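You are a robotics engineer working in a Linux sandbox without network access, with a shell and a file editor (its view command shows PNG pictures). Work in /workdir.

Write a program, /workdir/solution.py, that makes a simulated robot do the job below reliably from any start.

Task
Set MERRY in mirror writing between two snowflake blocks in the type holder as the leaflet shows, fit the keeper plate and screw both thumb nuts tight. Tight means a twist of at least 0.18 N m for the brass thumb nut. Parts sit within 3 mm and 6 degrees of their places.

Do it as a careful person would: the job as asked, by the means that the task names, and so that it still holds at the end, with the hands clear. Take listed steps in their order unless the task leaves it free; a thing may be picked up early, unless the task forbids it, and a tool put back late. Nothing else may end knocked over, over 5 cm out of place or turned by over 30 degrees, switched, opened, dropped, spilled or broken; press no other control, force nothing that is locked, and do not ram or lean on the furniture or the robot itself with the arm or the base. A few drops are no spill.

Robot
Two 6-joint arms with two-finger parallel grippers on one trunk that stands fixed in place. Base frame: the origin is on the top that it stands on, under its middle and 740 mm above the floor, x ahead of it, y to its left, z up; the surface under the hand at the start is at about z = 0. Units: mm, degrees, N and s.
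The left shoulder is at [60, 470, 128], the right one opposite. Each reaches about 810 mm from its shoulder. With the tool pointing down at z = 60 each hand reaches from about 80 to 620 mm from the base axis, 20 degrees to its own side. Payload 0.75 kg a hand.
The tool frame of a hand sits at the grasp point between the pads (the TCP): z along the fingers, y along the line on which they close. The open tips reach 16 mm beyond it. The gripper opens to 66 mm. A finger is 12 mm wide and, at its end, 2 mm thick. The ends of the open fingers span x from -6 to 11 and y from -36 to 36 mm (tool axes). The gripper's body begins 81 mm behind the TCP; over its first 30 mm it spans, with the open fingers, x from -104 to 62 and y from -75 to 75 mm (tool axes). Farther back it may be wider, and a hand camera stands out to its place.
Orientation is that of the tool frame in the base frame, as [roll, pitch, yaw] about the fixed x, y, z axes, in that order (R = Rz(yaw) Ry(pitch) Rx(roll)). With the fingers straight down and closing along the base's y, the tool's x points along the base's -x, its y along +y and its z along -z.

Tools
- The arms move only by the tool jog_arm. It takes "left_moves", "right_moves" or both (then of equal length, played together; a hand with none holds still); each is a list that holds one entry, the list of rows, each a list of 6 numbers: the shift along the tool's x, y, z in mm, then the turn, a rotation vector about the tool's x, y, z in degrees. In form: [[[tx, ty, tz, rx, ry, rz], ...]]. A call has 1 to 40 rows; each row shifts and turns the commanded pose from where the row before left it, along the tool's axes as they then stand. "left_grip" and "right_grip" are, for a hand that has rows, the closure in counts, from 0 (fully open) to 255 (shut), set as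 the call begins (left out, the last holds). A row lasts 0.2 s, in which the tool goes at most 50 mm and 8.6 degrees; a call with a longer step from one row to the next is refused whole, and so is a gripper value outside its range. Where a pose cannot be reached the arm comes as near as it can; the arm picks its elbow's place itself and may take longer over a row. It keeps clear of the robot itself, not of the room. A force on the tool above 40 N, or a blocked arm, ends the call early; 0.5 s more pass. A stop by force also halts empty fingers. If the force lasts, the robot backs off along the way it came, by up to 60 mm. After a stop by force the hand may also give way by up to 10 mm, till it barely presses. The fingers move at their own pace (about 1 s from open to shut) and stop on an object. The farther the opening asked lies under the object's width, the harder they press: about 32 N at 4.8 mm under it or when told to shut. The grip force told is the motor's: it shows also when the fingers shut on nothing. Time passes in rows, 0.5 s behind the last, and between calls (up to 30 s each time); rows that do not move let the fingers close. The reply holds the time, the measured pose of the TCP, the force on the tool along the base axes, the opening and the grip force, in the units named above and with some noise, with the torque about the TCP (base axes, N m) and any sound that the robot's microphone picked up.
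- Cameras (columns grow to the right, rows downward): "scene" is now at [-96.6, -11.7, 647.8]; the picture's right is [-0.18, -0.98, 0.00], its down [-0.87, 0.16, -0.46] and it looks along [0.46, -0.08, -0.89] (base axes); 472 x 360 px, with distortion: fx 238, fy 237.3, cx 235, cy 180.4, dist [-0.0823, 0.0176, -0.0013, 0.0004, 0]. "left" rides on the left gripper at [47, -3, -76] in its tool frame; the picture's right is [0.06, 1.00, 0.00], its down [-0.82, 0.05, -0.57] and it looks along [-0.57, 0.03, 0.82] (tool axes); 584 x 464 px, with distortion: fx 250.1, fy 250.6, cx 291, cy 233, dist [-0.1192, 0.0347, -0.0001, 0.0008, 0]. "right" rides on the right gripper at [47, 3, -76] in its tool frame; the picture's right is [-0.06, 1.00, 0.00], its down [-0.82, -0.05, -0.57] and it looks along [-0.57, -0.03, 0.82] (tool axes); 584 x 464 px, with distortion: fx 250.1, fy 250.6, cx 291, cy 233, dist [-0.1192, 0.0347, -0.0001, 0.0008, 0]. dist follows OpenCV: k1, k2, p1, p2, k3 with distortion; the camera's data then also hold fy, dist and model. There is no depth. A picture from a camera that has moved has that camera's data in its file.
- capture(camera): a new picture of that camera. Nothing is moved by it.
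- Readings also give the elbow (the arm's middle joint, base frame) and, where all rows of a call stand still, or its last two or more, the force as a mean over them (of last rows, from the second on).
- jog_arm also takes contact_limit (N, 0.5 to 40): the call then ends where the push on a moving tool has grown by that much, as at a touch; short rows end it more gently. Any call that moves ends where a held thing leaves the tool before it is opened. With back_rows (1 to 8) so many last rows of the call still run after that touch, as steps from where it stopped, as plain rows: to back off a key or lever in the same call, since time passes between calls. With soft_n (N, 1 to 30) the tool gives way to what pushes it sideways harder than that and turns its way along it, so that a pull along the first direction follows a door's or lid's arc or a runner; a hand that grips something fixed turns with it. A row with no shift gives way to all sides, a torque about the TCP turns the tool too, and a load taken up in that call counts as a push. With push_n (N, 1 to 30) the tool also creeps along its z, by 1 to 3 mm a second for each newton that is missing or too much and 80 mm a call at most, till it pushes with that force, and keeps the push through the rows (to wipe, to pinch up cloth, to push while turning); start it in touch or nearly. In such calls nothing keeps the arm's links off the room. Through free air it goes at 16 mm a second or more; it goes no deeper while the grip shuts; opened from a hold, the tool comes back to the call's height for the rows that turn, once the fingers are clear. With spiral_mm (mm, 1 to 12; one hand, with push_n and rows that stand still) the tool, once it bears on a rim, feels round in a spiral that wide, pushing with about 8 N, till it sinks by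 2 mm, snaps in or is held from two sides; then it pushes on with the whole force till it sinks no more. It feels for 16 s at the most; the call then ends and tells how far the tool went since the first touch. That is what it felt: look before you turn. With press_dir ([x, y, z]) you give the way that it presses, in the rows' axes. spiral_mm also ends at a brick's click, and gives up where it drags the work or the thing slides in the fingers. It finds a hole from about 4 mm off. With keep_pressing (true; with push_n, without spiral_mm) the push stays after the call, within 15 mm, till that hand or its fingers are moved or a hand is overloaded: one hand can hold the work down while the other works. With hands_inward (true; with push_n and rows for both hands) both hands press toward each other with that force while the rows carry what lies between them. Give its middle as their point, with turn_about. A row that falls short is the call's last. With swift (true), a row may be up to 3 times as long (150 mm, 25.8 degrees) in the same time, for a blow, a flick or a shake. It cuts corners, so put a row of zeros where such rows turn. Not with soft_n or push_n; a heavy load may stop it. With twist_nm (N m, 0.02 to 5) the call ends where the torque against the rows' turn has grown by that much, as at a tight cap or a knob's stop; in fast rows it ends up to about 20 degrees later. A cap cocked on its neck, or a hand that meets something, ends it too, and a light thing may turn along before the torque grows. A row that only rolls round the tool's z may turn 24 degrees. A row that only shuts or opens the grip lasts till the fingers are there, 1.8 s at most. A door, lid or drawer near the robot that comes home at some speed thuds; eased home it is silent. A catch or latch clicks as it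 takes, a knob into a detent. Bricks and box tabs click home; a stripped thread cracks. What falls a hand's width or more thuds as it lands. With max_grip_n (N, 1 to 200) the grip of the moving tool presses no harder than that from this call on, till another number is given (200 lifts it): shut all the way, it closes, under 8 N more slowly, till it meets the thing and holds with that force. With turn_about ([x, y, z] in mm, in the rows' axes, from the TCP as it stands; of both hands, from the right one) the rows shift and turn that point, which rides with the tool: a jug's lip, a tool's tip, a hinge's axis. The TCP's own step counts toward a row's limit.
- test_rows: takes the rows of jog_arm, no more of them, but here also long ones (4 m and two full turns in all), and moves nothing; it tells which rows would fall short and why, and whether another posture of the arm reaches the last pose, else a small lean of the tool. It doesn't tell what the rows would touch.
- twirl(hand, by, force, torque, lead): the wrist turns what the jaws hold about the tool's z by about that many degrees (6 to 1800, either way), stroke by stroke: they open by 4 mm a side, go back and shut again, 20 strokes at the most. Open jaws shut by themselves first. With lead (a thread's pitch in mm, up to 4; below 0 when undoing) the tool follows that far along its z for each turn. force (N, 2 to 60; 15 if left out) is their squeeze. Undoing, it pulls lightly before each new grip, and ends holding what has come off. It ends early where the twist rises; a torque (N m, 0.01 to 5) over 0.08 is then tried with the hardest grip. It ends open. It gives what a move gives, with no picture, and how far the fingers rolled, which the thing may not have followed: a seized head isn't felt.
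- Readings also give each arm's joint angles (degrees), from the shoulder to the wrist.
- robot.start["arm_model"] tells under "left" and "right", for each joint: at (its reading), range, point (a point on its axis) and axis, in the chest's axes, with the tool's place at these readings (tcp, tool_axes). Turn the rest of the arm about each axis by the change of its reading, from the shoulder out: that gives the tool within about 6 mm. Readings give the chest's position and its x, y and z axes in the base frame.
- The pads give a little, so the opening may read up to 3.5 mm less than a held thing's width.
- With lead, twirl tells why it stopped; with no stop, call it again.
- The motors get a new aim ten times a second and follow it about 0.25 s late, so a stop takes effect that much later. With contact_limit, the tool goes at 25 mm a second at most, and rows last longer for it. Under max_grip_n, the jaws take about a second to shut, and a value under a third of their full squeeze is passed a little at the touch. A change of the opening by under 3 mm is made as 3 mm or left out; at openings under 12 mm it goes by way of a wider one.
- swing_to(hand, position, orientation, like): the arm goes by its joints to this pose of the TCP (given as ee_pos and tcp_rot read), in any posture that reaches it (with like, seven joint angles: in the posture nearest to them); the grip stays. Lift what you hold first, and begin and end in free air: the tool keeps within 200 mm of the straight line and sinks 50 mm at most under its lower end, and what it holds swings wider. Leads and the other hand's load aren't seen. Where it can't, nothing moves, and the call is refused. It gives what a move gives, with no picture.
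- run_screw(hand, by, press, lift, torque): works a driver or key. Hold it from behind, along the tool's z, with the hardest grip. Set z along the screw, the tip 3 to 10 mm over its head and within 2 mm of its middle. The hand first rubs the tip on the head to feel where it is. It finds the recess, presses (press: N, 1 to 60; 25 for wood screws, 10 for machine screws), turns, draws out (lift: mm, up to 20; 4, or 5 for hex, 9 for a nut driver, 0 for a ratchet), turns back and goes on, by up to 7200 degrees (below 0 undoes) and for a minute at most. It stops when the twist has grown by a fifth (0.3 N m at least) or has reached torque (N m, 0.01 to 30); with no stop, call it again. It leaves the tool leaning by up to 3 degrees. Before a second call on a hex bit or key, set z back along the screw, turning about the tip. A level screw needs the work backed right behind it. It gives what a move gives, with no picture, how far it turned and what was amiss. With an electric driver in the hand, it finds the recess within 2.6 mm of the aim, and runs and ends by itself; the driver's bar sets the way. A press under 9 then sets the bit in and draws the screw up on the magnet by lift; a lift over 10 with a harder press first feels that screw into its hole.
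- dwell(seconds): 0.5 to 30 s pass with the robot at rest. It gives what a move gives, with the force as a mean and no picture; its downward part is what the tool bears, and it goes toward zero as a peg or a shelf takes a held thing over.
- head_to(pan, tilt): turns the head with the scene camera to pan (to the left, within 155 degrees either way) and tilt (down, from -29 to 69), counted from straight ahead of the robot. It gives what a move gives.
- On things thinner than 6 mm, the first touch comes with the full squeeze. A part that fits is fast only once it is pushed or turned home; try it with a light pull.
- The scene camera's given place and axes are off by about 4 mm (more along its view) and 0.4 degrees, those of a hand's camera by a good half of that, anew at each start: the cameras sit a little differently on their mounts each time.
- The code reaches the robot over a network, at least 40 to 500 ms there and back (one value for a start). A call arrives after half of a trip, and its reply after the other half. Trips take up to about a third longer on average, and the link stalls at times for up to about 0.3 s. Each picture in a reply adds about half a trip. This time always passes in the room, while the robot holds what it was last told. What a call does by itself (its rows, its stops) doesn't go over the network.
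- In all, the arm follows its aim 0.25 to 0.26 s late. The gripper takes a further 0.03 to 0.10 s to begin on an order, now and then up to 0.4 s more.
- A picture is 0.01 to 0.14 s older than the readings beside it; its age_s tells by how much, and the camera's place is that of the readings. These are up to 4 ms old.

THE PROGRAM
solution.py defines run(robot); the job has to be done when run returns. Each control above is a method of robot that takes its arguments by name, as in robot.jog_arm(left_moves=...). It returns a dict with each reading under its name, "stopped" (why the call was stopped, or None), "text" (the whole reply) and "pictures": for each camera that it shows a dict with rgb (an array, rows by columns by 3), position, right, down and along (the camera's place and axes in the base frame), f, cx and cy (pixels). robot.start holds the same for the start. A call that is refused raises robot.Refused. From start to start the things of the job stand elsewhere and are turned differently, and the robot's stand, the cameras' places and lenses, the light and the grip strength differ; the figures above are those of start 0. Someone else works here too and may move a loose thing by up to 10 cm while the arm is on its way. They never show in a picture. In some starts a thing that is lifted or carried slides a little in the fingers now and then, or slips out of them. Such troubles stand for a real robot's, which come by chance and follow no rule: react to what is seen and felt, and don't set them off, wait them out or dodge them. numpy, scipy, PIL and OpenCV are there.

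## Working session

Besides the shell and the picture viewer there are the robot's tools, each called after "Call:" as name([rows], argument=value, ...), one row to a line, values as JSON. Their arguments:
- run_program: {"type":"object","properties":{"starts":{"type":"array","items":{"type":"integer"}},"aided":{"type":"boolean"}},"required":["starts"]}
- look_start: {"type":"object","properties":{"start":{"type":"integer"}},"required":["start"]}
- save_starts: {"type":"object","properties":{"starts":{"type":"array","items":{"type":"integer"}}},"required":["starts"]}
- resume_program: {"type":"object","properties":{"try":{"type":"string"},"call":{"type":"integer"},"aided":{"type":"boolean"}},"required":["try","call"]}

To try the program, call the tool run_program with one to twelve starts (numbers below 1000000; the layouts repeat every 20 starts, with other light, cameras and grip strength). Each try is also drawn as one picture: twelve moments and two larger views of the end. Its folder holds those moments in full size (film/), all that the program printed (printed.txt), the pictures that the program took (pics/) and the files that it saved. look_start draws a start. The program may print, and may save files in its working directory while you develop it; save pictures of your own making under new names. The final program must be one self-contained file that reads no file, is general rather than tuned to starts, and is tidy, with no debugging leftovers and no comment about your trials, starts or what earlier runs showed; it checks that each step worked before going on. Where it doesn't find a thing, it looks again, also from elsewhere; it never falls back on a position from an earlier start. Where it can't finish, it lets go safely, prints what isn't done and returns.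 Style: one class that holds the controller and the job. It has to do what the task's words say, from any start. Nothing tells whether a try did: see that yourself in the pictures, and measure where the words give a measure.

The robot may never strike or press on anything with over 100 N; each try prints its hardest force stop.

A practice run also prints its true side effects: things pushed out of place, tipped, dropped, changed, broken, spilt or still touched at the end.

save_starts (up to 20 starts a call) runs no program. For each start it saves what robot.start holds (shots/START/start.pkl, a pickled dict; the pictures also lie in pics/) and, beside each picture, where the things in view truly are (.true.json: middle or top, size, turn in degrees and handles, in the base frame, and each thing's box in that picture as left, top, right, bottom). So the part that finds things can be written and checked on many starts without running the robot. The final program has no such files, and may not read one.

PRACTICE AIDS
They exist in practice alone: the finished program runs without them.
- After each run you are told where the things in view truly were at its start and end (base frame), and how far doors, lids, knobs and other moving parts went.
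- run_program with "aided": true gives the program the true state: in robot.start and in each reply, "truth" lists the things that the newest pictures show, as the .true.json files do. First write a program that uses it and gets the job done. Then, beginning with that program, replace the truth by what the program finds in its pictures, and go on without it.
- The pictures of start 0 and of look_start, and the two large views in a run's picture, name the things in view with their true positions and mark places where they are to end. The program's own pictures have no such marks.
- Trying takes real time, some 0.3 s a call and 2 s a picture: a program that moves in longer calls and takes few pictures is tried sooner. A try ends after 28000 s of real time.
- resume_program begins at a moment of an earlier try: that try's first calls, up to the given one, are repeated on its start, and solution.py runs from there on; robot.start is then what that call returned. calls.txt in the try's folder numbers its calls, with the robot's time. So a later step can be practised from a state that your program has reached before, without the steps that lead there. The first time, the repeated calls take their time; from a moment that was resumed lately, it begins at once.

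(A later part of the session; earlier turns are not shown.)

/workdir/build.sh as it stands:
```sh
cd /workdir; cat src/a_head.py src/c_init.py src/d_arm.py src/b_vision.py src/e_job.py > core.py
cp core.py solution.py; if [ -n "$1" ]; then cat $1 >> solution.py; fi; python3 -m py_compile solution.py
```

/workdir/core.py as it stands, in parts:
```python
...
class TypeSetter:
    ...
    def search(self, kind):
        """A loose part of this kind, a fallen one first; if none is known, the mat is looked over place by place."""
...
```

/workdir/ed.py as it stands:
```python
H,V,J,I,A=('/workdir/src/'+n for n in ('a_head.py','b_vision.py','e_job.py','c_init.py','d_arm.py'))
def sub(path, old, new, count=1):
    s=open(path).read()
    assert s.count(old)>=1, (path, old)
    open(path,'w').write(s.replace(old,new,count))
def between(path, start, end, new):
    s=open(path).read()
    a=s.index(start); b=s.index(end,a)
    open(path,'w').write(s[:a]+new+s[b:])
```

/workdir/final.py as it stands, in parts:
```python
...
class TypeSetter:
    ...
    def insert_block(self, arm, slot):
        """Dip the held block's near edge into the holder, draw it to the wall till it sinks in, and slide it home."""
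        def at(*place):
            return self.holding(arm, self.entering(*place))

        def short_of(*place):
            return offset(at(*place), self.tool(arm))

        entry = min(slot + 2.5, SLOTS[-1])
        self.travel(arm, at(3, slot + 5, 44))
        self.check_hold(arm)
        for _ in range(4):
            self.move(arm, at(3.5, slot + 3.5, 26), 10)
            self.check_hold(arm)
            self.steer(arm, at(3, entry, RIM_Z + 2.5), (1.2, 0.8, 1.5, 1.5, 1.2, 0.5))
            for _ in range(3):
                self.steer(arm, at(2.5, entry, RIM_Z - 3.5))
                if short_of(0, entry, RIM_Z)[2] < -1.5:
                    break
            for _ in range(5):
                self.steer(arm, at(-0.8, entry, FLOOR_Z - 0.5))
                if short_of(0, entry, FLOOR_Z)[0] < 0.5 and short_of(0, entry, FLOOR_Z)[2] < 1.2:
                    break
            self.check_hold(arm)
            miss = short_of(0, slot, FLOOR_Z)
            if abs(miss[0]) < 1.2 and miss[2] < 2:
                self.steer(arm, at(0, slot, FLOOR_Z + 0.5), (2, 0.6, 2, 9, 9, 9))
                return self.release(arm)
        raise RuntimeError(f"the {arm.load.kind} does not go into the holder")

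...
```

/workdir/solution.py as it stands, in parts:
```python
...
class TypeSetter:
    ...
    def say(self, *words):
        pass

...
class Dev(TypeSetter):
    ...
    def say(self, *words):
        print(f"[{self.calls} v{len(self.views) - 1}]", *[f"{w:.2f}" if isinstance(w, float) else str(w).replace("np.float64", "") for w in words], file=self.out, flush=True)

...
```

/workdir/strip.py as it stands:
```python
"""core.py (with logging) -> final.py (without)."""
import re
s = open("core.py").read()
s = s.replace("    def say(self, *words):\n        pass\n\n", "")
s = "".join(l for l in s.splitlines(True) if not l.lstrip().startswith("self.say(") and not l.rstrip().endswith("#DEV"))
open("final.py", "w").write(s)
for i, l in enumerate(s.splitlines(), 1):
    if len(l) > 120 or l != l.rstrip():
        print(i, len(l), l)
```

Call:
run_program(starts=[3,10,14,17,25,31], aided=true)

```text
start 3: the program ran to its end; ended at 898 s after 588 calls; force stops 0; side effects: none; picture: runs/038_start3/film.png
truly, at the start (base frame, mm): snowflake type block middle [288.0, 148.0, 20.0], turned -90.0 degrees; letter m type block middle [164.0, 200.0, 20.0], turned -90.0 degrees; letter e type block middle [350.0, 200.0, 20.0], turned -90.0 degrees; letter r type block middle [164.0, 96.0, 20.0], turned -90.0 degrees; letter r type block middle [350.0, 148.0, 20.0], turned -90.0 degrees; letter y type block middle [215.0, 202.0, 20.0], turned 28.0 degrees; snowflake type block middle [164.0, 148.0, 20.0], turned -90.0 degrees; keeper plate middle [355.0, -100.0, 23.0], turned -90.0 degrees; brass thumb nut middle [280.0, -275.0, 16.0], turned -90.0 degrees; brass thumb nut middle [210.0, -275.0, 16.0], turned -90.0 degrees; leaflet middle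 [515.0, -108.0, 133.0], turned -89.0 degrees; letter n type block middle [288.0, 200.0, 20.0], turned -90.0 degrees; iron type holder middle [250.0, -60.0, 26.0], turned -90.0 degrees; type project board middle [250.0, -60.0, 10.0], turned -90.0 degrees; letter l type block middle [226.0, 148.0, 20.0], turned -90.0 degrees
truly, at the end (base frame, mm): snowflake type block middle [249.0, -125.0, 25.0], turned -90.0 degrees; letter m type block middle [249.0, -103.0, 25.0], turned -90.0 degrees; letter e type block middle [249.0, -81.0, 25.0], turned -90.0 degrees; letter r type block middle [249.0, -60.0, 25.0], turned -90.0 degrees; letter r type block middle [249.0, -38.0, 25.0], turned -90.0 degrees; letter y type block middle [249.0, -16.0, 25.0], turned -90.0 degrees; snowflake type block middle [249.0, 7.0, 25.0], turned -90.0 degrees; keeper plate middle [250.0, -59.0, 22.0], turned -90.0 degrees; brass thumb nut middle [249.0, -171.0, 32.0], turned -170.0 degrees; brass thumb nut middle [249.0, 53.0, 32.0], turned -114.0 degrees; letter n type block middle [287.0, 201.0, 20.0], turned -90.0 degrees; tin middle [125.0, -655.0, 12.0], turned -90.0 degrees; letter l type block middle [225.0, 149.0, 20.0], turned -90.0 degrees; leaflet middle [515.0, -108.0, 133.0], turned -89.0 degrees; iron type holder middle [249.0, -59.0, 26.0], turned -90.0 degrees; type project board middle [249.0, -59.0, 10.0], turned -90.0 degrees
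Trouble: the snowflake is no longer where it was seen
Trouble: the snowflake is no longer where it was seen
Done.

start 10: the program ran to its end; ended at 1007 s after 595 calls; force stops 0; side effects: none; picture: runs/038_start10/film.png
truly, at the start (base frame, mm): snowflake type block middle [288.0, 148.0, 20.0], turned -90.0 degrees; letter m type block middle [164.0, 200.0, 20.0], turned -90.0 degrees; letter e type block middle [342.0, 212.0, 20.0], turned 127.0 degrees; letter r type block middle [164.0, 96.0, 20.0], turned -90.0 degrees; letter r type block middle [350.0, 148.0, 20.0], turned -90.0 degrees; letter y type block middle [226.0, 200.0, 20.0], turned -90.0 degrees; snowflake type block middle [164.0, 148.0, 20.0], turned -90.0 degrees; keeper plate middle [355.0, -100.0, 23.0], turned -90.0 degrees; brass thumb nut middle [280.0, -275.0, 16.0], turned -90.0 degrees; brass thumb nut middle [210.0, -275.0, 16.0], turned -90.0 degrees; leaflet middle [526.0, -99.0, 133.0], turned -86.0 degrees; iron type holder middle [250.0, -60.0, 26.0], turned -90.0 degrees; type project board middle [250.0, -60.0, 10.0], turned -90.0 degrees; letter n type block middle [288.0, 200.0, 20.0], turned -90.0 degrees; letter l type block middle [226.0, 148.0, 20.0], turned -90.0 degrees
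truly, at the end (base frame, mm): snowflake type block middle [249.0, -126.0, 25.0], turned -90.0 degrees; letter m type block middle [249.0, -104.0, 25.0], turned -90.0 degrees; letter e type block middle [249.0, -82.0, 25.0], turned -90.0 degrees; letter r type block middle [250.0, -60.0, 25.0], turned -90.0 degrees; letter r type block middle [250.0, -38.0, 25.0], turned -90.0 degrees; letter y type block middle [250.0, -17.0, 25.0], turned -90.0 degrees; snowflake type block middle [250.0, 6.0, 25.0], turned -90.0 degrees; keeper plate middle [250.0, -59.0, 22.0], turned -90.0 degrees; brass thumb nut middle [249.0, -171.0, 32.0], turned 177.0 degrees; brass thumb nut middle [250.0, 53.0, 32.0], turned -115.0 degrees; letter n type block middle [288.0, 200.0, 20.0], turned -90.0 degrees; tin middle [125.0, -655.0, 12.0], turned -90.0 degrees; letter l type block middle [226.0, 148.0, 20.0], turned -90.0 degrees; snowman middle [30.0, -650.0, 31.0], turned -90.0 degrees; leaflet middle [526.0, -99.0, 133.0], turned -86.0 degrees; iron type holder middle [249.0, -59.0, 26.0], turned -90.0 degrees
Done.

start 14: the program ran to its end; ended at 905 s after 573 calls; force stops 0; side effects: none; picture: runs/038_start14/film.png
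truly, at the start (base frame, mm): snowflake type block middle [370.0, 180.0, 20.0], turned 168.0 degrees; letter m type block middle [264.0, 250.0, 20.0], turned -90.0 degrees; letter e type block middle [450.0, 250.0, 20.0], turned -90.0 degrees; letter r type block middle [264.0, 146.0, 20.0], turned -90.0 degrees; letter r type block middle [430.0, 178.0, 20.0], turned -91.0 degrees; letter y type block middle [326.0, 250.0, 20.0], turned -90.0 degrees; snowflake type block middle [264.0, 198.0, 20.0], turned -90.0 degrees; keeper plate middle [455.0, -50.0, 23.0], turned -90.0 degrees; brass thumb nut middle [380.0, -225.0, 16.0], turned -90.0 degrees; brass thumb nut middle [310.0, -225.0, 16.0], turned -90.0 degrees; letter l type block middle [326.0, 198.0, 20.0], turned -90.0 degrees; letter n type block middle [388.0, 250.0, 20.0], turned -90.0 degrees; tin middle [225.0, -605.0, 12.0], turned -90.0 degrees; iron type holder middle [350.0, -10.0, 26.0], turned -90.0 degrees; type project board middle [350.0, -10.0, 10.0], turned -90.0 degrees; snowman middle [130.0, -600.0, 31.0], turned -90.0 degrees
truly, at the end (base frame, mm): snowflake type block middle [349.0, -76.0, 25.0], turned 90.0 degrees; letter m type block middle [349.0, -54.0, 25.0], turned -90.0 degrees; letter e type block middle [349.0, -32.0, 25.0], turned -90.0 degrees; letter r type block middle [349.0, -10.0, 25.0], turned -90.0 degrees; letter r type block middle [349.0, 12.0, 25.0], turned -90.0 degrees; letter y type block middle [349.0, 33.0, 25.0], turned -90.0 degrees; snowflake type block middle [349.0, 56.0, 25.0], turned -90.0 degrees; keeper plate middle [349.0, -9.0, 22.0], turned -90.0 degrees; brass thumb nut middle [349.0, -122.0, 32.0], turned -175.0 degrees; brass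 thumb nut middle [349.0, 102.0, 32.0], turned -115.0 degrees; tin middle [225.0, -605.0, 12.0], turned -90.0 degrees; letter n type block middle [387.0, 250.0, 20.0], turned -90.0 degrees; snowman middle [130.0, -600.0, 31.0], turned -90.0 degrees; letter l type block middle [325.0, 198.0, 20.0], turned -90.0 degrees; cube middle [35.0, -605.0, 18.0], turned -78.0 degrees
Done.

start 17: the program ran to its end; ended at 967 s after 575 calls; force stops 0; side effects: none; picture: runs/038_start17/film.png
truly, at the start (base frame, mm): snowflake type block middle [287.0, 158.0, 20.0], turned -45.0 degrees; letter m type block middle [164.0, 200.0, 20.0], turned -90.0 degrees; letter e type block middle [350.0, 200.0, 20.0], turned -90.0 degrees; letter r type block middle [164.0, 96.0, 20.0], turned -90.0 degrees; letter r type block middle [350.0, 148.0, 20.0], turned -90.0 degrees; letter y type block middle [226.0, 200.0, 20.0], turned -90.0 degrees; snowflake type block middle [164.0, 148.0, 20.0], turned -90.0 degrees; keeper plate middle [355.0, -100.0, 23.0], turned -90.0 degrees; brass thumb nut middle [280.0, -275.0, 16.0], turned -90.0 degrees; brass thumb nut middle [210.0, -275.0, 16.0], turned -90.0 degrees; leaflet middle [520.0, -29.0, 133.0], turned -87.0 degrees; iron type holder middle [250.0, -60.0, 26.0], turned -90.0 degrees; type project board middle [250.0, -60.0, 10.0], turned -90.0 degrees; letter n type block middle [288.0, 200.0, 20.0], turned -90.0 degrees; letter l type block middle [226.0, 148.0, 20.0], turned -90.0 degrees
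truly, at the end (base frame, mm): snowflake type block middle [249.0, -126.0, 25.0], turned -90.0 degrees; letter m type block middle [249.0, -104.0, 25.0], turned -90.0 degrees; letter e type block middle [249.0, -82.0, 25.0], turned -90.0 degrees; letter r type block middle [249.0, -60.0, 25.0], turned -90.0 degrees; letter r type block middle [249.0, -39.0, 25.0], turned -90.0 degrees; letter y type block middle [249.0, -17.0, 25.0], turned -90.0 degrees; snowflake type block middle [249.0, 5.0, 25.0], turned -90.0 degrees; keeper plate middle [249.0, -59.0, 22.0], turned -90.0 degrees; brass thumb nut middle [249.0, -172.0, 32.0], turned -177.0 degrees; brass thumb nut middle [249.0, 52.0, 32.0], turned -117.0 degrees; letter n type block middle [287.0, 200.0, 20.0], turned -90.0 degrees; tin middle [125.0, -655.0, 12.0], turned -90.0 degrees; letter l type block middle [225.0, 148.0, 20.0], turned -90.0 degrees; snowman middle [30.0, -650.0, 31.0], turned -90.0 degrees; iron type holder middle [249.0, -60.0, 26.0], turned -90.0 degrees; type project board middle [249.0, -60.0, 10.0], turned -90.0 degrees
Done.

start 25: the program ran to its end; ended at 1060 s after 602 calls; force stops 0; side effects: none; picture: runs/038_start25/film.png
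truly, at the start (base frame, mm): snowflake type block middle [288.0, 148.0, 20.0], turned -90.0 degrees; letter m type block middle [164.0, 200.0, 20.0], turned -90.0 degrees; letter e type block middle [350.0, 200.0, 20.0], turned -90.0 degrees; letter r type block middle [164.0, 96.0, 20.0], turned -90.0 degrees; letter r type block middle [350.0, 148.0, 20.0], turned -90.0 degrees; letter y type block middle [226.0, 200.0, 20.0], turned -90.0 degrees; snowflake type block middle [164.0, 148.0, 20.0], turned -90.0 degrees; keeper plate middle [355.0, -100.0, 23.0], turned -90.0 degrees; brass thumb nut middle [280.0, -275.0, 16.0], turned -90.0 degrees; brass thumb nut middle [210.0, -275.0, 16.0], turned -90.0 degrees; iron type holder middle [250.0, -60.0, 26.0], turned -90.0 degrees; type project board middle [250.0, -60.0, 10.0], turned -90.0 degrees; letter n type block middle [288.0, 200.0, 20.0], turned -90.0 degrees; letter l type block middle [226.0, 148.0, 20.0], turned -90.0 degrees; leaflet middle [524.0, 16.0, 133.0], turned -91.0 degrees
truly, at the end (base frame, mm): snowflake type block middle [249.0, -124.0, 25.0], turned -90.0 degrees; letter m type block middle [249.0, -103.0, 25.0], turned -90.0 degrees; letter e type block middle [249.0, -81.0, 25.0], turned -90.0 degrees; letter r type block middle [249.0, -59.0, 25.0], turned -90.0 degrees; letter r type block middle [249.0, -37.0, 25.0], turned -90.0 degrees; letter y type block middle [249.0, -15.0, 25.0], turned -90.0 degrees; snowflake type block middle [249.0, 7.0, 25.0], turned -90.0 degrees; keeper plate middle [250.0, -59.0, 22.0], turned -90.0 degrees; brass thumb nut middle [249.0, -170.0, 32.0], turned 169.0 degrees; brass thumb nut middle [249.0, 54.0, 32.0], turned -109.0 degrees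; letter n type block middle [287.0, 201.0, 20.0], turned -90.0 degrees; tin middle [125.0, -655.0, 12.0], turned -90.0 degrees; letter l type block middle [225.0, 149.0, 20.0], turned -90.0 degrees; snowman middle [30.0, -650.0, 31.0], turned -90.0 degrees; iron type holder middle [249.0, -58.0, 26.0], turned -90.0 degrees; type project board middle [249.0, -59.0, 10.0], turned -90.0 degrees
Done.

start 31: the program ran to its end; ended at 894 s after 586 calls; force stops 0; side effects: none; picture: runs/038_start31/film.png
truly, at the start (base frame, mm): snowflake type block middle [338.0, 148.0, 20.0], turned -90.0 degrees; letter m type block middle [214.0, 200.0, 20.0], turned -90.0 degrees; letter e type block middle [410.0, 212.0, 20.0], turned 147.0 degrees; letter r type block middle [214.0, 96.0, 20.0], turned -90.0 degrees; letter r type block middle [400.0, 148.0, 20.0], turned -90.0 degrees; letter y type block middle [276.0, 200.0, 20.0], turned -90.0 degrees; snowflake type block middle [214.0, 148.0, 20.0], turned -90.0 degrees; keeper plate middle [405.0, -100.0, 23.0], turned -90.0 degrees; brass thumb nut middle [330.0, -275.0, 16.0], turned -90.0 degrees; brass thumb nut middle [260.0, -275.0, 16.0], turned -90.0 degrees; iron type holder middle [300.0, -60.0, 26.0], turned -90.0 degrees; type project board middle [300.0, -60.0, 10.0], turned -90.0 degrees; letter n type block middle [338.0, 200.0, 20.0], turned -90.0 degrees; letter l type block middle [276.0, 148.0, 20.0], turned -90.0 degrees; leaflet middle [563.0, -3.0, 133.0], turned -88.0 degrees
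truly, at the end (base frame, mm): snowflake type block middle [300.0, -125.0, 25.0], turned -90.0 degrees; letter m type block middle [300.0, -104.0, 25.0], turned -90.0 degrees; letter e type block middle [300.0, -82.0, 25.0], turned -90.0 degrees; letter r type block middle [300.0, -60.0, 25.0], turned -90.0 degrees; letter r type block middle [300.0, -38.0, 25.0], turned -90.0 degrees; letter y type block middle [300.0, -16.0, 25.0], turned -90.0 degrees; snowflake type block middle [300.0, 7.0, 25.0], turned -90.0 degrees; keeper plate middle [301.0, -60.0, 22.0], turned -90.0 degrees; brass thumb nut middle [299.0, -171.0, 32.0], turned -172.0 degrees; brass thumb nut middle [300.0, 53.0, 32.0], turned -121.0 degrees; tin middle [175.0, -655.0, 12.0], turned -90.0 degrees; letter n type block middle [338.0, 200.0, 20.0], turned -90.0 degrees; snowman middle [80.0, -650.0, 31.0], turned -90.0 degrees; letter l type block middle [276.0, 148.0, 20.0], turned -90.0 degrees; cube middle [-15.0, -655.0, 18.0], turned -78.0 degrees; iron type holder middle [300.0, -59.0, 26.0], turned -90.0 degrees
Done.
```

```bash
cd /workdir && grep -h PROBE runs/038_start3/out.txt | head -3 | cut -c1-260; python3 - <<'EOF'
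import re, glob
for f in sorted(glob.glob("runs/038_start*/out.txt")):
    for side in ("right", "left"):
        row = []
        for l in open(f):
            if f"PROBE {side}" not in l: continue
            m = re.search(r"PROBE \w+ ([\d.]+) \[(.*?)\] \[(.*?)\] joint (\S+) gap (\S+) twist (\S+) ?(.*)", l)
            if m: row.append(f"{m[1]}: {m[2]}>{m[3]} j{abs(float(m[4])):.0f}{'' if m[7].strip() else ' NOSTOP'}")
        print(f[9:16], side, " | ".join(row))
EOF
```

```text
[398 v97] PROBE right before [-167.0]
[402 v97] PROBE right 0.12 [-167.0] [-168.0] joint 0.57 gap 25.30 twist -0.01 stopped in row 5 (right hand): the torque grew by the amount asked; the commanded pose is now the measured one
[407 v97] PROBE right 0.15 [-168.0] [-168.0] joint 0.09 gap 25.20 twist -0.01 stopped in row 4 (right hand): the torque grew by the amount asked; the commanded pose is now the measured one
start10 right 0.12: 178.0>178.0 j0 | 0.15: 178.0>178.0 j3 | 0.18: 178.0>178.0 j16 NOSTOP | 0.21: 178.0>178.0 j1 | 0.24: 178.0>177.0 j2 | 0.28: 177.0>177.0 j1
start10 left 0.12: -112.0>-112.0 j4 | 0.15: -112.0>-112.0 j1 | 0.18: -112.0>-113.0 j1 | 0.21: -113.0>-113.0 j1 | 0.24: -113.0>-114.0 j1 | 0.28: -114.0>-115.0 j2
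start14 right 0.12: -173.0>-173.0 j0 | 0.15: -173.0>-173.0 j0 | 0.18: -173.0>-173.0 j0 | 0.21: -173.0>-174.0 j1 | 0.24: -174.0>-174.0 j1 | 0.28: -174.0>-175.0 j1
start14 left 0.12: -113.0>-113.0 j0 | 0.15: -113.0>-114.0 j17 NOSTOP | 0.18: -114.0>-114.0 j3 | 0.21: -114.0>-114.0 j1 | 0.24: -114.0>-114.0 j1 | 0.28: -114.0>-115.0 j1
start17 right 0.12: -176.0>-176.0 j11 | 0.15: -176.0>-176.0 j1 | 0.18: -176.0>-176.0 j2 | 0.21: -176.0>-176.0 j0 | 0.24: -176.0>-176.0 j0 | 0.28: -176.0>-177.0 j0
start17 left 0.12: -116.0>-116.0 j6 | 0.15: -116.0>-116.0 j0 | 0.18: -116.0>-116.0 j0 | 0.21: -116.0>-116.0 j0 | 0.24: -116.0>-116.0 j1 | 0.28: -116.0>-117.0 j0
start25 right 0.12: 172.0>172.0 j2 | 0.15: 172.0>171.0 j2 | 0.18: 171.0>171.0 j17 NOSTOP | 0.21: 171.0>171.0 j4 | 0.24: 171.0>170.0 j3 | 0.28: 170.0>169.0 j2
start25 left 0.12: -102.0>-102.0 j0 | 0.15: -102.0>-103.0 j0 | 0.18: -103.0>-104.0 j1 | 0.21: -104.0>-104.0 j1 | 0.24: -104.0>-106.0 j1 | 0.28: -106.0>-109.0 j4
start3/ right 0.12: -167.0>-168.0 j1 | 0.15: -168.0>-168.0 j0 | 0.18: -168.0>-168.0 j0 | 0.21: -168.0>-169.0 j1 | 0.24: -169.0>-169.0 j0 | 0.28: -169.0>-170.0 j1
start3/ left 0.12: -108.0>-108.0 j0 | 0.15: -108.0>-108.0 j0 | 0.18: -108.0>-109.0 j1 | 0.21: -109.0>-110.0 j1 | 0.24: -110.0>-111.0 j2 | 0.28: -111.0>-114.0 j4
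start31 right 0.12: -170.0>-170.0 j1 | 0.15: -170.0>-170.0 j1 | 0.18: -170.0>-171.0 j1 | 0.21: -171.0>-171.0 j1 | 0.24: -171.0>-172.0 j4 | 0.28: -172.0>-173.0 j0
start31 left 0.12: -119.0>-119.0 j13 | 0.15: -119.0>-119.0 j0 | 0.18: -119.0>-120.0 j1 | 0.21: -120.0>-120.0 j1 | 0.24: -120.0>-120.0 j1 | 0.28: -120.0>-121.0 j1
```

```bash
cd /workdir && python3 - <<'EOF'
from ed import *
sub(J, "if abs(miss[0]) < 1.2 and miss[2] < 2:", "if -2 < miss[0] < 1.2 and miss[2] < 2:")
EOF
sh build.sh && python3 strip.py && cp final.py solution.py && cp final.py tmp/final_v3.py && grep -c "say(" solution.py; diff tmp/final_v2.py solution.py
```

```text
0
199c199
< # Screwing: the tool's height, the last joint's angle where a stroke begins, the stroke, the net twist in N m.
---
> # Screwing: the tool's least height, the last joint's angle where a stroke begins, the stroke, the net twist in N m.
1299c1299
<             if abs(miss[0]) < 1.2 and miss[2] < 2:
---
>             if -2 < miss[0] < 1.2 and miss[2] < 2:
1412a1413,1420
>     def wind_back(self, arm):
>         """Turn the open hand back for the next stroke, with its fingertips clear of the plate."""
>         clear = self.tool(arm)
>         clear[2, 3] = max(clear[2, 3], SCREW_Z + 1)
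>         self.steer(arm, clear, (3, 3, 2.5, 9, 9, 9))
>         if self.roll(arm, STROKE_START - arm.spin * arm.joints[5], 23)[0]:
>             raise RuntimeError("the open fingers have met something beside the thumb nut")
> 
1417c1425
<             self.roll(arm, STROKE_START - arm.spin * arm.joints[5], 23)
---
>             self.wind_back(arm)
1422c1430
<             centred[:3, 3] = *nut[:2, 3], SCREW_Z
---
>             centred[:3, 3] = *nut[:2, 3], np.clip(nut[2, 3] + TIP_Z + 4, SCREW_Z, SCREW_Z + 4)
```

Call:
run_program(starts=[100,101,102,103,104,105,106,107,108,109,110,111])

```text
start 100: the program ran to its end; ended at 792 s after 487 calls; force stops 0; side effects: none; picture: runs/039_start100/film.png
truly, at the start (base frame, mm): snowflake type block middle [283.0, 135.0, 20.0], turned -105.0 degrees; letter m type block middle [164.0, 200.0, 20.0], turned -90.0 degrees; letter e type block middle [350.0, 200.0, 20.0], turned -90.0 degrees; letter r type block middle [181.0, 101.0, 20.0], turned -117.0 degrees; letter r type block middle [350.0, 148.0, 20.0], turned -90.0 degrees; letter y type block middle [226.0, 200.0, 20.0], turned -90.0 degrees; snowflake type block middle [164.0, 148.0, 20.0], turned -90.0 degrees; keeper plate middle [355.0, -100.0, 23.0], turned -90.0 degrees; brass thumb nut middle [280.0, -275.0, 16.0], turned -90.0 degrees; brass thumb nut middle [223.0, -258.0, 16.0], turned -100.0 degrees; letter n type block middle [288.0, 200.0, 20.0], turned -90.0 degrees; iron type holder middle [250.0, -60.0, 26.0], turned -90.0 degrees; type project board middle [250.0, -60.0, 10.0], turned -90.0 degrees; letter l type block middle [226.0, 148.0, 20.0], turned -90.0 degrees; leaflet middle [531.0, -83.0, 133.0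], turned -91.0 degrees
truly, at the end (base frame, mm): snowflake type block middle [249.0, -127.0, 25.0], turned -90.0 degrees; letter m type block middle [249.0, -105.0, 25.0], turned -90.0 degrees; letter e type block middle [249.0, -83.0, 25.0], turned -90.0 degrees; letter r type block middle [249.0, -61.0, 25.0], turned -90.0 degrees; letter r type block middle [249.0, -40.0, 25.0], turned -90.0 degrees; letter y type block middle [249.0, -18.0, 25.0], turned -90.0 degrees; snowflake type block middle [249.0, 4.0, 25.0], turned -90.0 degrees; keeper plate middle [250.0, -60.0, 22.0], turned -90.0 degrees; brass thumb nut middle [249.0, 52.0, 32.0], turned -121.0 degrees; brass thumb nut middle [248.0, -172.0, 32.0], turned 166.0 degrees; letter n type block middle [287.0, 199.0, 20.0], turned -90.0 degrees; tin middle [125.0, -655.0, 12.0], turned -90.0 degrees; letter l type block middle [225.0, 147.0, 20.0], turned -90.0 degrees; snowman middle [30.0, -650.0, 31.0], turned -90.0 degrees; iron type holder middle [249.0, -60.0, 26.0], turned -90.0 degrees; type project board middle [249.0, -61.0, 10.0], turned -90.0 degrees
Done.

start 101: the program ran to its end; ended at 837 s after 565 calls; force stops 0; side effects: none; picture: runs/039_start101/film.png
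truly, at the start (base frame, mm): snowflake type block middle [388.0, 198.0, 20.0], turned -90.0 degrees; letter m type block middle [264.0, 250.0, 20.0], turned -90.0 degrees; letter e type block middle [435.0, 257.0, 20.0], turned -13.0 degrees; letter r type block middle [264.0, 146.0, 20.0], turned -90.0 degrees; letter r type block middle [450.0, 198.0, 20.0], turned -90.0 degrees; letter y type block middle [326.0, 250.0, 20.0], turned -90.0 degrees; snowflake type block middle [264.0, 198.0, 20.0], turned -90.0 degrees; keeper plate middle [455.0, -50.0, 23.0], turned -90.0 degrees; brass thumb nut middle [380.0, -225.0, 16.0], turned -90.0 degrees; brass thumb nut middle [310.0, -225.0, 16.0], turned -90.0 degrees; letter n type block middle [388.0, 250.0, 20.0], turned -90.0 degrees; letter l type block middle [326.0, 198.0, 20.0], turned -90.0 degrees; tin middle [225.0, -605.0, 12.0], turned -90.0 degrees; snowman middle [130.0, -600.0, 31.0], turned -90.0 degrees; iron type holder middle [350.0, -10.0, 26.0], turned -90.0 degrees; type project board middle [350.0, -10.0, 10.0], turned -90.0 degrees
truly, at the end (base frame, mm): snowflake type block middle [349.0, -76.0, 25.0], turned -90.0 degrees; letter m type block middle [349.0, -54.0, 25.0], turned -90.0 degrees; letter e type block middle [349.0, -32.0, 25.0], turned -90.0 degrees; letter r type block middle [349.0, -10.0, 25.0], turned -90.0 degrees; letter r type block middle [349.0, 12.0, 25.0], turned -90.0 degrees; letter y type block middle [349.0, 33.0, 25.0], turned -90.0 degrees; snowflake type block middle [349.0, 56.0, 25.0], turned -90.0 degrees; keeper plate middle [350.0, -9.0, 22.0], turned -90.0 degrees; brass thumb nut middle [349.0, -121.0, 32.0], turned 170.0 degrees; brass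 thumb nut middle [349.0, 103.0, 32.0], turned -108.0 degrees; tin middle [225.0, -605.0, 12.0], turned -90.0 degrees; letter n type block middle [388.0, 250.0, 20.0], turned -90.0 degrees; snowman middle [130.0, -600.0, 31.0], turned -90.0 degrees; letter l type block middle [326.0, 198.0, 20.0], turned -90.0 degrees; cube middle [35.0, -605.0, 18.0], turned -78.0 degrees
Trouble: the E is no longer where it was seen
Done.

start 102: the program ran to its end; ended at 969 s after 559 calls; force stops 0; side effects: none; picture: runs/039_start102/film.png
truly, at the start (base frame, mm): snowflake type block middle [291.0, 158.0, 20.0], turned -131.0 degrees; letter m type block middle [176.0, 214.0, 20.0], turned 123.0 degrees; letter e type block middle [350.0, 200.0, 20.0], turned -90.0 degrees; letter r type block middle [164.0, 96.0, 20.0], turned -90.0 degrees; letter r type block middle [350.0, 148.0, 20.0], turned -90.0 degrees; letter y type block middle [226.0, 200.0, 20.0], turned -90.0 degrees; snowflake type block middle [178.0, 142.0, 20.0], turned 17.0 degrees; keeper plate middle [355.0, -100.0, 23.0], turned -90.0 degrees; brass thumb nut middle [280.0, -275.0, 16.0], turned -90.0 degrees; brass thumb nut middle [210.0, -275.0, 16.0], turned -90.0 degrees; letter n type block middle [288.0, 200.0, 20.0], turned -90.0 degrees; iron type holder middle [250.0, -60.0, 26.0], turned -90.0 degrees; type project board middle [250.0, -60.0, 10.0], turned -90.0 degrees; leaflet middle [519.0, 9.0, 133.0], turned -88.0 degrees; letter l type block middle [226.0, 148.0, 20.0], turned -90.0 degrees
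truly, at the end (base frame, mm): snowflake type block middle [249.0, 6.0, 25.0], turned -90.0 degrees; letter m type block middle [249.0, -104.0, 25.0], turned -90.0 degrees; letter e type block middle [249.0, -82.0, 25.0], turned -90.0 degrees; letter r type block middle [249.0, -60.0, 25.0], turned -90.0 degrees; letter r type block middle [249.0, -38.0, 25.0], turned -90.0 degrees; letter y type block middle [249.0, -16.0, 25.0], turned -90.0 degrees; snowflake type block middle [249.0, -125.0, 25.0], turned 90.0 degrees; keeper plate middle [250.0, -59.0, 22.0], turned -90.0 degrees; brass thumb nut middle [249.0, -171.0, 32.0], turned 177.0 degrees; brass thumb nut middle [249.0, 53.0, 32.0], turned -102.0 degrees; letter n type block middle [287.0, 200.0, 20.0], turned -90.0 degrees; tin middle [125.0, -655.0, 12.0], turned -90.0 degrees; letter l type block middle [225.0, 148.0, 20.0], turned -90.0 degrees; snowman middle [30.0, -650.0, 31.0], turned -90.0 degrees; iron type holder middle [249.0, -59.0, 26.0], turned -90.0 degrees; type project board middle [249.0, -60.0, 10.0], turned -90.0 degrees
Trouble: the Y is no longer where it was seen
Done.

start 103: the program ran to its end; ended at 772 s after 504 calls; force stops 0; side effects: none; picture: runs/039_start103/film.png
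truly, at the start (base frame, mm): snowflake type block middle [288.0, 148.0, 20.0], turned -90.0 degrees; letter m type block middle [164.0, 200.0, 20.0], turned -90.0 degrees; letter e type block middle [350.0, 200.0, 20.0], turned -90.0 degrees; letter r type block middle [164.0, 96.0, 20.0], turned -90.0 degrees; letter r type block middle [350.0, 148.0, 20.0], turned -90.0 degrees; letter y type block middle [215.0, 202.0, 20.0], turned 28.0 degrees; snowflake type block middle [164.0, 148.0, 20.0], turned -90.0 degrees; keeper plate middle [355.0, -100.0, 23.0], turned -90.0 degrees; brass thumb nut middle [280.0, -275.0, 16.0], turned -90.0 degrees; brass thumb nut middle [210.0, -275.0, 16.0], turned -90.0 degrees; leaflet middle [515.0, -108.0, 133.0], turned -89.0 degrees; iron type holder middle [250.0, -60.0, 26.0], turned -90.0 degrees; type project board middle [250.0, -60.0, 10.0], turned -90.0 degrees; letter n type block middle [288.0, 200.0, 20.0], turned -90.0 degrees; letter l type block middle [226.0, 148.0, 20.0], turned -90.0 degrees
truly, at the end (base frame, mm): snowflake type block middle [248.0, -127.0, 25.0], turned -90.0 degrees; letter m type block middle [249.0, -105.0, 25.0], turned -90.0 degrees; letter e type block middle [249.0, -83.0, 25.0], turned -90.0 degrees; letter r type block middle [249.0, -61.0, 25.0], turned -90.0 degrees; letter r type block middle [249.0, -40.0, 25.0], turned -90.0 degrees; letter y type block middle [249.0, -18.0, 25.0], turned -90.0 degrees; snowflake type block middle [249.0, 5.0, 25.0], turned -90.0 degrees; keeper plate middle [250.0, -61.0, 22.0], turned -90.0 degrees; brass thumb nut middle [248.0, -173.0, 32.0], turned -171.0 degrees; brass thumb nut middle [249.0, 51.0, 32.0], turned -110.0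 degrees; letter n type block middle [287.0, 199.0, 20.0], turned -90.0 degrees; tin middle [125.0, -655.0, 12.0], turned -90.0 degrees; letter l type block middle [225.0, 147.0, 20.0], turned -90.0 degrees; snowman middle [30.0, -650.0, 31.0], turned -90.0 degrees; leaflet middle [515.0, -108.0, 133.0], turned -89.0 degrees; iron type holder middle [248.0, -61.0, 26.0], turned -90.0 degrees
Done.

start 104: the program ran to its end; ended at 851 s after 534 calls; force stops 0; side effects: none; picture: runs/039_start104/film.png
truly, at the start (base frame, mm): snowflake type block middle [288.0, 148.0, 20.0], turned -90.0 degrees; letter m type block middle [164.0, 200.0, 20.0], turned -90.0 degrees; letter e type block middle [350.0, 200.0, 20.0], turned -90.0 degrees; letter r type block middle [164.0, 96.0, 20.0], turned -90.0 degrees; letter r type block middle [350.0, 148.0, 20.0], turned -90.0 degrees; letter y type block middle [226.0, 200.0, 20.0], turned -90.0 degrees; snowflake type block middle [173.0, 161.0, 20.0], turned 108.0 degrees; keeper plate middle [355.0, -100.0, 23.0], turned -90.0 degrees; brass thumb nut middle [280.0, -275.0, 16.0], turned -90.0 degrees; brass thumb nut middle [191.0, -295.0, 16.0], turned -123.0 degrees; leaflet middle [526.0, -132.0, 133.0], turned -89.0 degrees; iron type holder middle [250.0, -60.0, 26.0], turned -90.0 degrees; type project board middle [250.0, -60.0, 10.0], turned -90.0 degrees; letter n type block middle [288.0, 200.0, 20.0], turned -90.0 degrees; letter l type block middle [226.0, 148.0, 20.0], turned -90.0 degrees
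truly, at the end (base frame, mm): snowflake type block middle [249.0, -127.0, 25.0], turned -90.0 degrees; letter m type block middle [249.0, -105.0, 25.0], turned -90.0 degrees; letter e type block middle [249.0, -83.0, 25.0], turned -90.0 degrees; letter r type block middle [249.0, -61.0, 25.0], turned -90.0 degrees; letter r type block middle [249.0, -40.0, 25.0], turned -90.0 degrees; letter y type block middle [250.0, -18.0, 25.0], turned -90.0 degrees; snowflake type block middle [250.0, 5.0, 25.0], turned 90.0 degrees; keeper plate middle [250.0, -60.0, 22.0], turned -91.0 degrees; brass thumb nut middle [249.0, -172.0, 32.0], turned -176.0 degrees; brass thumb nut middle [250.0, 52.0, 32.0], turned -140.0 degrees; letter n type block middle [288.0, 199.0, 20.0], turned -90.0 degrees; tin middle [125.0, -655.0, 12.0], turned -90.0 degrees; letter l type block middle [226.0, 147.0, 20.0], turned -90.0 degrees; snowman middle [30.0, -650.0, 31.0], turned -90.0 degrees; leaflet middle [526.0, -132.0, 133.0], turned -89.0 degrees; iron type holder middle [249.0, -60.0, 26.0], turned -90.0 degrees
Trouble: the thumb nut is no longer where it was seen
Done.

start 105: the program ran to its end; ended at 730 s after 516 calls; force stops 0; side effects: none; picture: runs/039_start105/film.png
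truly, at the start (base frame, mm): snowflake type block middle [288.0, 148.0, 20.0], turned -90.0 degrees; letter m type block middle [164.0, 200.0, 20.0], turned -90.0 degrees; letter e type block middle [350.0, 200.0, 20.0], turned -90.0 degrees; letter r type block middle [164.0, 96.0, 20.0], turned -90.0 degrees; letter r type block middle [350.0, 148.0, 20.0], turned -90.0 degrees; letter y type block middle [226.0, 200.0, 20.0], turned -90.0 degrees; snowflake type block middle [164.0, 148.0, 20.0], turned -90.0 degrees; keeper plate middle [355.0, -100.0, 23.0], turned -90.0 degrees; brass thumb nut middle [280.0, -275.0, 16.0], turned -90.0 degrees; brass thumb nut middle [210.0, -275.0, 16.0], turned -90.0 degrees; letter n type block middle [288.0, 200.0, 20.0], turned -90.0 degrees; iron type holder middle [250.0, -60.0, 26.0], turned -90.0 degrees; type project board middle [250.0, -60.0, 10.0], turned -90.0 degrees; leaflet middle [524.0, 16.0, 133.0], turned -91.0 degrees; letter l type block middle [226.0, 148.0, 20.0], turned -90.0 degrees
truly, at the end (base frame, mm): snowflake type block middle [249.0, -126.0, 25.0], turned -90.0 degrees; letter m type block middle [249.0, -104.0, 25.0], turned -90.0 degrees; letter e type block middle [249.0, -82.0, 25.0], turned -90.0 degrees; letter r type block middle [249.0, -60.0, 25.0], turned -90.0 degrees; letter r type block middle [249.0, -38.0, 25.0], turned -90.0 degrees; letter y type block middle [249.0, -17.0, 25.0], turned -90.0 degrees; snowflake type block middle [249.0, 7.0, 25.0], turned -90.0 degrees; keeper plate middle [250.0, -58.0, 22.0], turned -90.0 degrees; brass thumb nut middle [249.0, -171.0, 32.0], turned -173.0 degrees; brass thumb nut middle [249.0, 53.0, 32.0], turned -108.0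 degrees; letter n type block middle [287.0, 200.0, 20.0], turned -90.0 degrees; tin middle [125.0, -655.0, 12.0], turned -90.0 degrees; letter l type block middle [225.0, 148.0, 20.0], turned -90.0 degrees; snowman middle [30.0, -650.0, 31.0], turned -90.0 degrees; iron type holder middle [249.0, -59.0, 26.0], turned -90.0 degrees; type project board middle [249.0, -60.0, 10.0], turned -90.0 degrees
Done.

start 106: the program ran to its end; ended at 743 s after 497 calls; force stops 0; side effects: none; picture: runs/039_start106/film.png
truly, at the start (base frame, mm): snowflake type block middle [288.0, 148.0, 20.0], turned -90.0 degrees; letter m type block middle [164.0, 200.0, 20.0], turned -90.0 degrees; letter e type block middle [350.0, 200.0, 20.0], turned -90.0 degrees; letter r type block middle [164.0, 96.0, 20.0], turned -90.0 degrees; letter r type block middle [350.0, 148.0, 20.0], turned -90.0 degrees; letter y type block middle [226.0, 200.0, 20.0], turned -90.0 degrees; snowflake type block middle [177.0, 156.0, 20.0], turned 115.0 degrees; keeper plate middle [355.0, -100.0, 23.0], turned -90.0 degrees; brass thumb nut middle [280.0, -275.0, 16.0], turned -90.0 degrees; brass thumb nut middle [210.0, -275.0, 16.0], turned -90.0 degrees; letter n type block middle [288.0, 200.0, 20.0], turned -90.0 degrees; leaflet middle [525.0, -76.0, 133.0], turned -88.0 degrees; iron type holder middle [250.0, -60.0, 26.0], turned -90.0 degrees; type project board middle [250.0, -60.0, 10.0], turned -90.0 degrees; letter l type block middle [226.0, 148.0, 20.0], turned -90.0 degrees
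truly, at the end (base frame, mm): snowflake type block middle [249.0, -125.0, 25.0], turned -90.0 degrees; letter m type block middle [249.0, -104.0, 25.0], turned -90.0 degrees; letter e type block middle [249.0, -82.0, 25.0], turned -90.0 degrees; letter r type block middle [249.0, -60.0, 25.0], turned -90.0 degrees; letter r type block middle [249.0, -38.0, 25.0], turned -90.0 degrees; letter y type block middle [249.0, -16.0, 25.0], turned -90.0 degrees; snowflake type block middle [249.0, 7.0, 25.0], turned 90.0 degrees; keeper plate middle [250.0, -59.0, 22.0], turned -90.0 degrees; brass thumb nut middle [249.0, -171.0, 32.0], turned -172.0 degrees; brass thumb nut middle [249.0, 53.0, 32.0], turned -111.0 degrees; letter n type block middle [287.0, 200.0, 20.0], turned -90.0 degrees; tin middle [125.0, -655.0, 12.0], turned -90.0 degrees; letter l type block middle [225.0, 148.0, 20.0], turned -90.0 degrees; snowman middle [30.0, -650.0, 31.0], turned -90.0 degrees; iron type holder middle [249.0, -59.0, 26.0], turned -90.0 degrees; type project board middle [249.0, -60.0, 10.0], turned -90.0 degrees
Done.

start 107: the program ran to its end; ended at 928 s after 505 calls; force stops 0; side effects: none; picture: runs/039_start107/film.png
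truly, at the start (base frame, mm): snowflake type block middle [288.0, 148.0, 20.0], turned -90.0 degrees; letter m type block middle [164.0, 200.0, 20.0], turned -90.0 degrees; letter e type block middle [350.0, 200.0, 20.0], turned -90.0 degrees; letter r type block middle [164.0, 96.0, 20.0], turned -90.0 degrees; letter r type block middle [350.0, 148.0, 20.0], turned -90.0 degrees; letter y type block middle [226.0, 200.0, 20.0], turned -90.0 degrees; snowflake type block middle [164.0, 148.0, 20.0], turned -90.0 degrees; keeper plate middle [355.0, -100.0, 23.0], turned -90.0 degrees; brass thumb nut middle [280.0, -275.0, 16.0], turned -90.0 degrees; brass thumb nut middle [210.0, -275.0, 16.0], turned -90.0 degrees; leaflet middle [525.0, -75.0, 133.0], turned -87.0 degrees; iron type holder middle [250.0, -60.0, 26.0], turned -90.0 degrees; type project board middle [250.0, -60.0, 10.0], turned -90.0 degrees; letter n type block middle [288.0, 200.0, 20.0], turned -90.0 degrees; letter l type block middle [226.0, 148.0, 20.0], turned -90.0 degrees
truly, at the end (base frame, mm): snowflake type block middle [249.0, -125.0, 25.0], turned -90.0 degrees; letter m type block middle [249.0, -103.0, 25.0], turned -90.0 degrees; letter e type block middle [249.0, -82.0, 25.0], turned -90.0 degrees; letter r type block middle [249.0, -60.0, 25.0], turned -90.0 degrees; letter r type block middle [249.0, -38.0, 25.0], turned -90.0 degrees; letter y type block middle [249.0, -16.0, 25.0], turned -90.0 degrees; snowflake type block middle [249.0, 7.0, 25.0], turned -90.0 degrees; keeper plate middle [249.0, -59.0, 22.0], turned -90.0 degrees; brass thumb nut middle [249.0, -171.0, 32.0], turned -173.0 degrees; brass thumb nut middle [249.0, 53.0, 32.0], turned -127.0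 degrees; letter n type block middle [288.0, 201.0, 20.0], turned -90.0 degrees; tin middle [125.0, -655.0, 12.0], turned -90.0 degrees; letter l type block middle [226.0, 149.0, 20.0], turned -90.0 degrees; iron type holder middle [249.0, -59.0, 26.0], turned -90.0 degrees; type project board middle [250.0, -59.0, 10.0], turned -90.0 degrees
Done.

start 108: the program ran to its end; ended at 816 s after 572 calls; force stops 0; side effects: none; picture: runs/039_start108/film.png
truly, at the start (base frame, mm): snowflake type block middle [288.0, 148.0, 20.0], turned -90.0 degrees; letter m type block middle [164.0, 200.0, 20.0], turned -90.0 degrees; letter e type block middle [350.0, 200.0, 20.0], turned -90.0 degrees; letter r type block middle [164.0, 96.0, 20.0], turned -90.0 degrees; letter r type block middle [350.0, 148.0, 20.0], turned -90.0 degrees; letter y type block middle [226.0, 200.0, 20.0], turned -90.0 degrees; snowflake type block middle [182.0, 151.0, 20.0], turned -175.0 degrees; keeper plate middle [355.0, -100.0, 23.0], turned -90.0 degrees; brass thumb nut middle [280.0, -275.0, 16.0], turned -90.0 degrees; brass thumb nut middle [210.0, -275.0, 16.0], turned -90.0 degrees; leaflet middle [528.0, -123.0, 133.0], turned -93.0 degrees; iron type holder middle [250.0, -60.0, 26.0], turned -90.0 degrees; type project board middle [250.0, -60.0, 10.0], turned -90.0 degrees; letter n type block middle [288.0, 200.0, 20.0], turned -90.0 degrees; letter l type block middle [226.0, 148.0, 20.0], turned -90.0 degrees
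truly, at the end (base frame, mm): snowflake type block middle [250.0, -126.0, 25.0], turned -90.0 degrees; letter m type block middle [250.0, -104.0, 25.0], turned -90.0 degrees; letter e type block middle [250.0, -82.0, 25.0], turned -90.0 degrees; letter r type block middle [250.0, -60.0, 25.0], turned -90.0 degrees; letter r type block middle [250.0, -38.0, 25.0], turned -90.0 degrees; letter y type block middle [250.0, -17.0, 25.0], turned -90.0 degrees; snowflake type block middle [250.0, 6.0, 25.0], turned -90.0 degrees; keeper plate middle [250.0, -59.0, 22.0], turned -90.0 degrees; brass thumb nut middle [249.0, -171.0, 32.0], turned 172.0 degrees; brass thumb nut middle [250.0, 53.0, 32.0], turned -123.0 degrees; letter n type block middle [288.0, 200.0, 20.0], turned -90.0 degrees; tin middle [125.0, -655.0, 12.0], turned -90.0 degrees; letter l type block middle [226.0, 148.0, 20.0], turned -90.0 degrees; snowman middle [30.0, -650.0, 31.0], turned -90.0 degrees; leaflet middle [528.0, -123.0, 133.0], turned -93.0 degrees; iron type holder middle [249.0, -59.0, 26.0], turned -90.0 degrees
Done.

start 109: the program ran to its end; ended at 1016 s after 514 calls; force stops 0; side effects: none; picture: runs/039_start109/film.png
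truly, at the start (base frame, mm): snowflake type block middle [288.0, 148.0, 20.0], turned -90.0 degrees; letter m type block middle [151.0, 189.0, 20.0], turned -62.0 degrees; letter e type block middle [350.0, 200.0, 20.0], turned -90.0 degrees; letter r type block middle [164.0, 96.0, 20.0], turned -90.0 degrees; letter r type block middle [336.0, 157.0, 20.0], turned -67.0 degrees; letter y type block middle [226.0, 200.0, 20.0], turned -90.0 degrees; snowflake type block middle [164.0, 148.0, 20.0], turned -90.0 degrees; keeper plate middle [355.0, -100.0, 23.0], turned -90.0 degrees; brass thumb nut middle [261.0, -255.0, 16.0], turned -100.0 degrees; brass thumb nut middle [210.0, -275.0, 16.0], turned -90.0 degrees; leaflet middle [512.0, -114.0, 133.0], turned -91.0 degrees; iron type holder middle [250.0, -60.0, 26.0], turned -90.0 degrees; type project board middle [250.0, -60.0, 10.0], turned -90.0 degrees; letter n type block middle [288.0, 200.0, 20.0], turned -90.0 degrees; letter l type block middle [226.0, 148.0, 20.0], turned -90.0 degrees
truly, at the end (base frame, mm): snowflake type block middle [249.0, -126.0, 25.0], turned -90.0 degrees; letter m type block middle [249.0, -104.0, 25.0], turned -90.0 degrees; letter e type block middle [249.0, -82.0, 25.0], turned -90.0 degrees; letter r type block middle [249.0, -60.0, 25.0], turned -90.0 degrees; letter r type block middle [249.0, -38.0, 25.0], turned -90.0 degrees; letter y type block middle [249.0, -17.0, 25.0], turned -90.0 degrees; snowflake type block middle [249.0, 6.0, 25.0], turned -90.0 degrees; keeper plate middle [249.0, -58.0, 22.0], turned -90.0 degrees; brass thumb nut middle [249.0, -171.0, 32.0], turned 147.0 degrees; brass thumb nut middle [249.0, 53.0, 32.0], turned -117.0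 degrees; letter n type block middle [287.0, 200.0, 20.0], turned -90.0 degrees; tin middle [125.0, -655.0, 12.0], turned -90.0 degrees; letter l type block middle [225.0, 148.0, 20.0], turned -90.0 degrees; snowman middle [30.0, -650.0, 31.0], turned -90.0 degrees; leaflet middle [512.0, -114.0, 133.0], turned -91.0 degrees; iron type holder middle [249.0, -59.0, 26.0], turned -90.0 degrees
Done.

start 110: the program ran to its end; ended at 1014 s after 511 calls; force stops 0; side effects: none; picture: runs/039_start110/film.png
truly, at the start (base frame, mm): snowflake type block middle [288.0, 148.0, 20.0], turned -90.0 degrees; letter m type block middle [164.0, 200.0, 20.0], turned -90.0 degrees; letter e type block middle [342.0, 212.0, 20.0], turned 127.0 degrees; letter r type block middle [164.0, 96.0, 20.0], turned -90.0 degrees; letter r type block middle [350.0, 148.0, 20.0], turned -90.0 degrees; letter y type block middle [226.0, 200.0, 20.0], turned -90.0 degrees; snowflake type block middle [164.0, 148.0, 20.0], turned -90.0 degrees; keeper plate middle [355.0, -100.0, 23.0], turned -90.0 degrees; brass thumb nut middle [280.0, -275.0, 16.0], turned -90.0 degrees; brass thumb nut middle [210.0, -275.0, 16.0], turned -90.0 degrees; letter n type block middle [288.0, 200.0, 20.0], turned -90.0 degrees; leaflet middle [526.0, -99.0, 133.0], turned -86.0 degrees; iron type holder middle [250.0, -60.0, 26.0], turned -90.0 degrees; type project board middle [250.0, -60.0, 10.0], turned -90.0 degrees; letter l type block middle [226.0, 148.0, 20.0], turned -90.0 degrees
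truly, at the end (base frame, mm): snowflake type block middle [249.0, -126.0, 25.0], turned -90.0 degrees; letter m type block middle [250.0, -104.0, 25.0], turned -90.0 degrees; letter e type block middle [250.0, -82.0, 25.0], turned -90.0 degrees; letter r type block middle [250.0, -61.0, 25.0], turned -90.0 degrees; letter r type block middle [250.0, -39.0, 25.0], turned -90.0 degrees; letter y type block middle [250.0, -17.0, 25.0], turned -90.0 degrees; snowflake type block middle [250.0, 5.0, 25.0], turned -90.0 degrees; keeper plate middle [250.0, -59.0, 22.0], turned -91.0 degrees; brass thumb nut middle [249.0, -172.0, 32.0], turned -173.0 degrees; brass thumb nut middle [250.0, 52.0, 32.0], turned -103.0 degrees; letter n type block middle [288.0, 200.0, 20.0], turned -90.0 degrees; tin middle [125.0, -655.0, 12.0], turned -90.0 degrees; letter l type block middle [226.0, 148.0, 20.0], turned -90.0 degrees; leaflet middle [526.0, -99.0, 133.0], turned -86.0 degrees; iron type holder middle [249.0, -60.0, 26.0], turned -90.0 degrees; type project board middle [250.0, -60.0, 10.0], turned -90.0 degrees
Done.

start 111: the program ran to its end; ended at 809 s after 534 calls; force stops 0; side effects: none; picture: runs/039_start111/film.png
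truly, at the start (base frame, mm): snowflake type block middle [338.0, 148.0, 20.0], turned -90.0 degrees; letter m type block middle [214.0, 200.0, 20.0], turned -90.0 degrees; letter e type block middle [410.0, 212.0, 20.0], turned 147.0 degrees; letter r type block middle [214.0, 96.0, 20.0], turned -90.0 degrees; letter r type block middle [400.0, 148.0, 20.0], turned -90.0 degrees; letter y type block middle [276.0, 200.0, 20.0], turned -90.0 degrees; snowflake type block middle [214.0, 148.0, 20.0], turned -90.0 degrees; keeper plate middle [405.0, -100.0, 23.0], turned -90.0 degrees; brass thumb nut middle [330.0, -275.0, 16.0], turned -90.0 degrees; brass thumb nut middle [260.0, -275.0, 16.0], turned -90.0 degrees; iron type holder middle [300.0, -60.0, 26.0], turned -90.0 degrees; type project board middle [300.0, -60.0, 10.0], turned -90.0 degrees; leaflet middle [563.0, -3.0, 133.0], turned -88.0 degrees; letter n type block middle [338.0, 200.0, 20.0], turned -90.0 degrees; letter l type block middle [276.0, 148.0, 20.0], turned -90.0 degrees
truly, at the end (base frame, mm): snowflake type block middle [299.0, -125.0, 25.0], turned -90.0 degrees; letter m type block middle [299.0, -103.0, 25.0], turned -90.0 degrees; letter e type block middle [299.0, -81.0, 25.0], turned -90.0 degrees; letter r type block middle [299.0, -60.0, 25.0], turned -90.0 degrees; letter r type block middle [299.0, -38.0, 25.0], turned -90.0 degrees; letter y type block middle [299.0, -16.0, 25.0], turned -90.0 degrees; snowflake type block middle [299.0, 6.0, 25.0], turned -90.0 degrees; keeper plate middle [299.0, -58.0, 22.0], turned -90.0 degrees; brass thumb nut middle [299.0, -171.0, 32.0], turned -173.0 degrees; brass thumb nut middle [299.0, 53.0, 32.0], turned -108.0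 degrees; tin middle [175.0, -655.0, 12.0], turned -90.0 degrees; letter n type block middle [337.0, 201.0, 20.0], turned -90.0 degrees; letter l type block middle [275.0, 149.0, 20.0], turned -90.0 degrees; iron type holder middle [299.0, -59.0, 26.0], turned -90.0 degrees; type project board middle [299.0, -59.0, 10.0], turned -90.0 degrees
Done.
```

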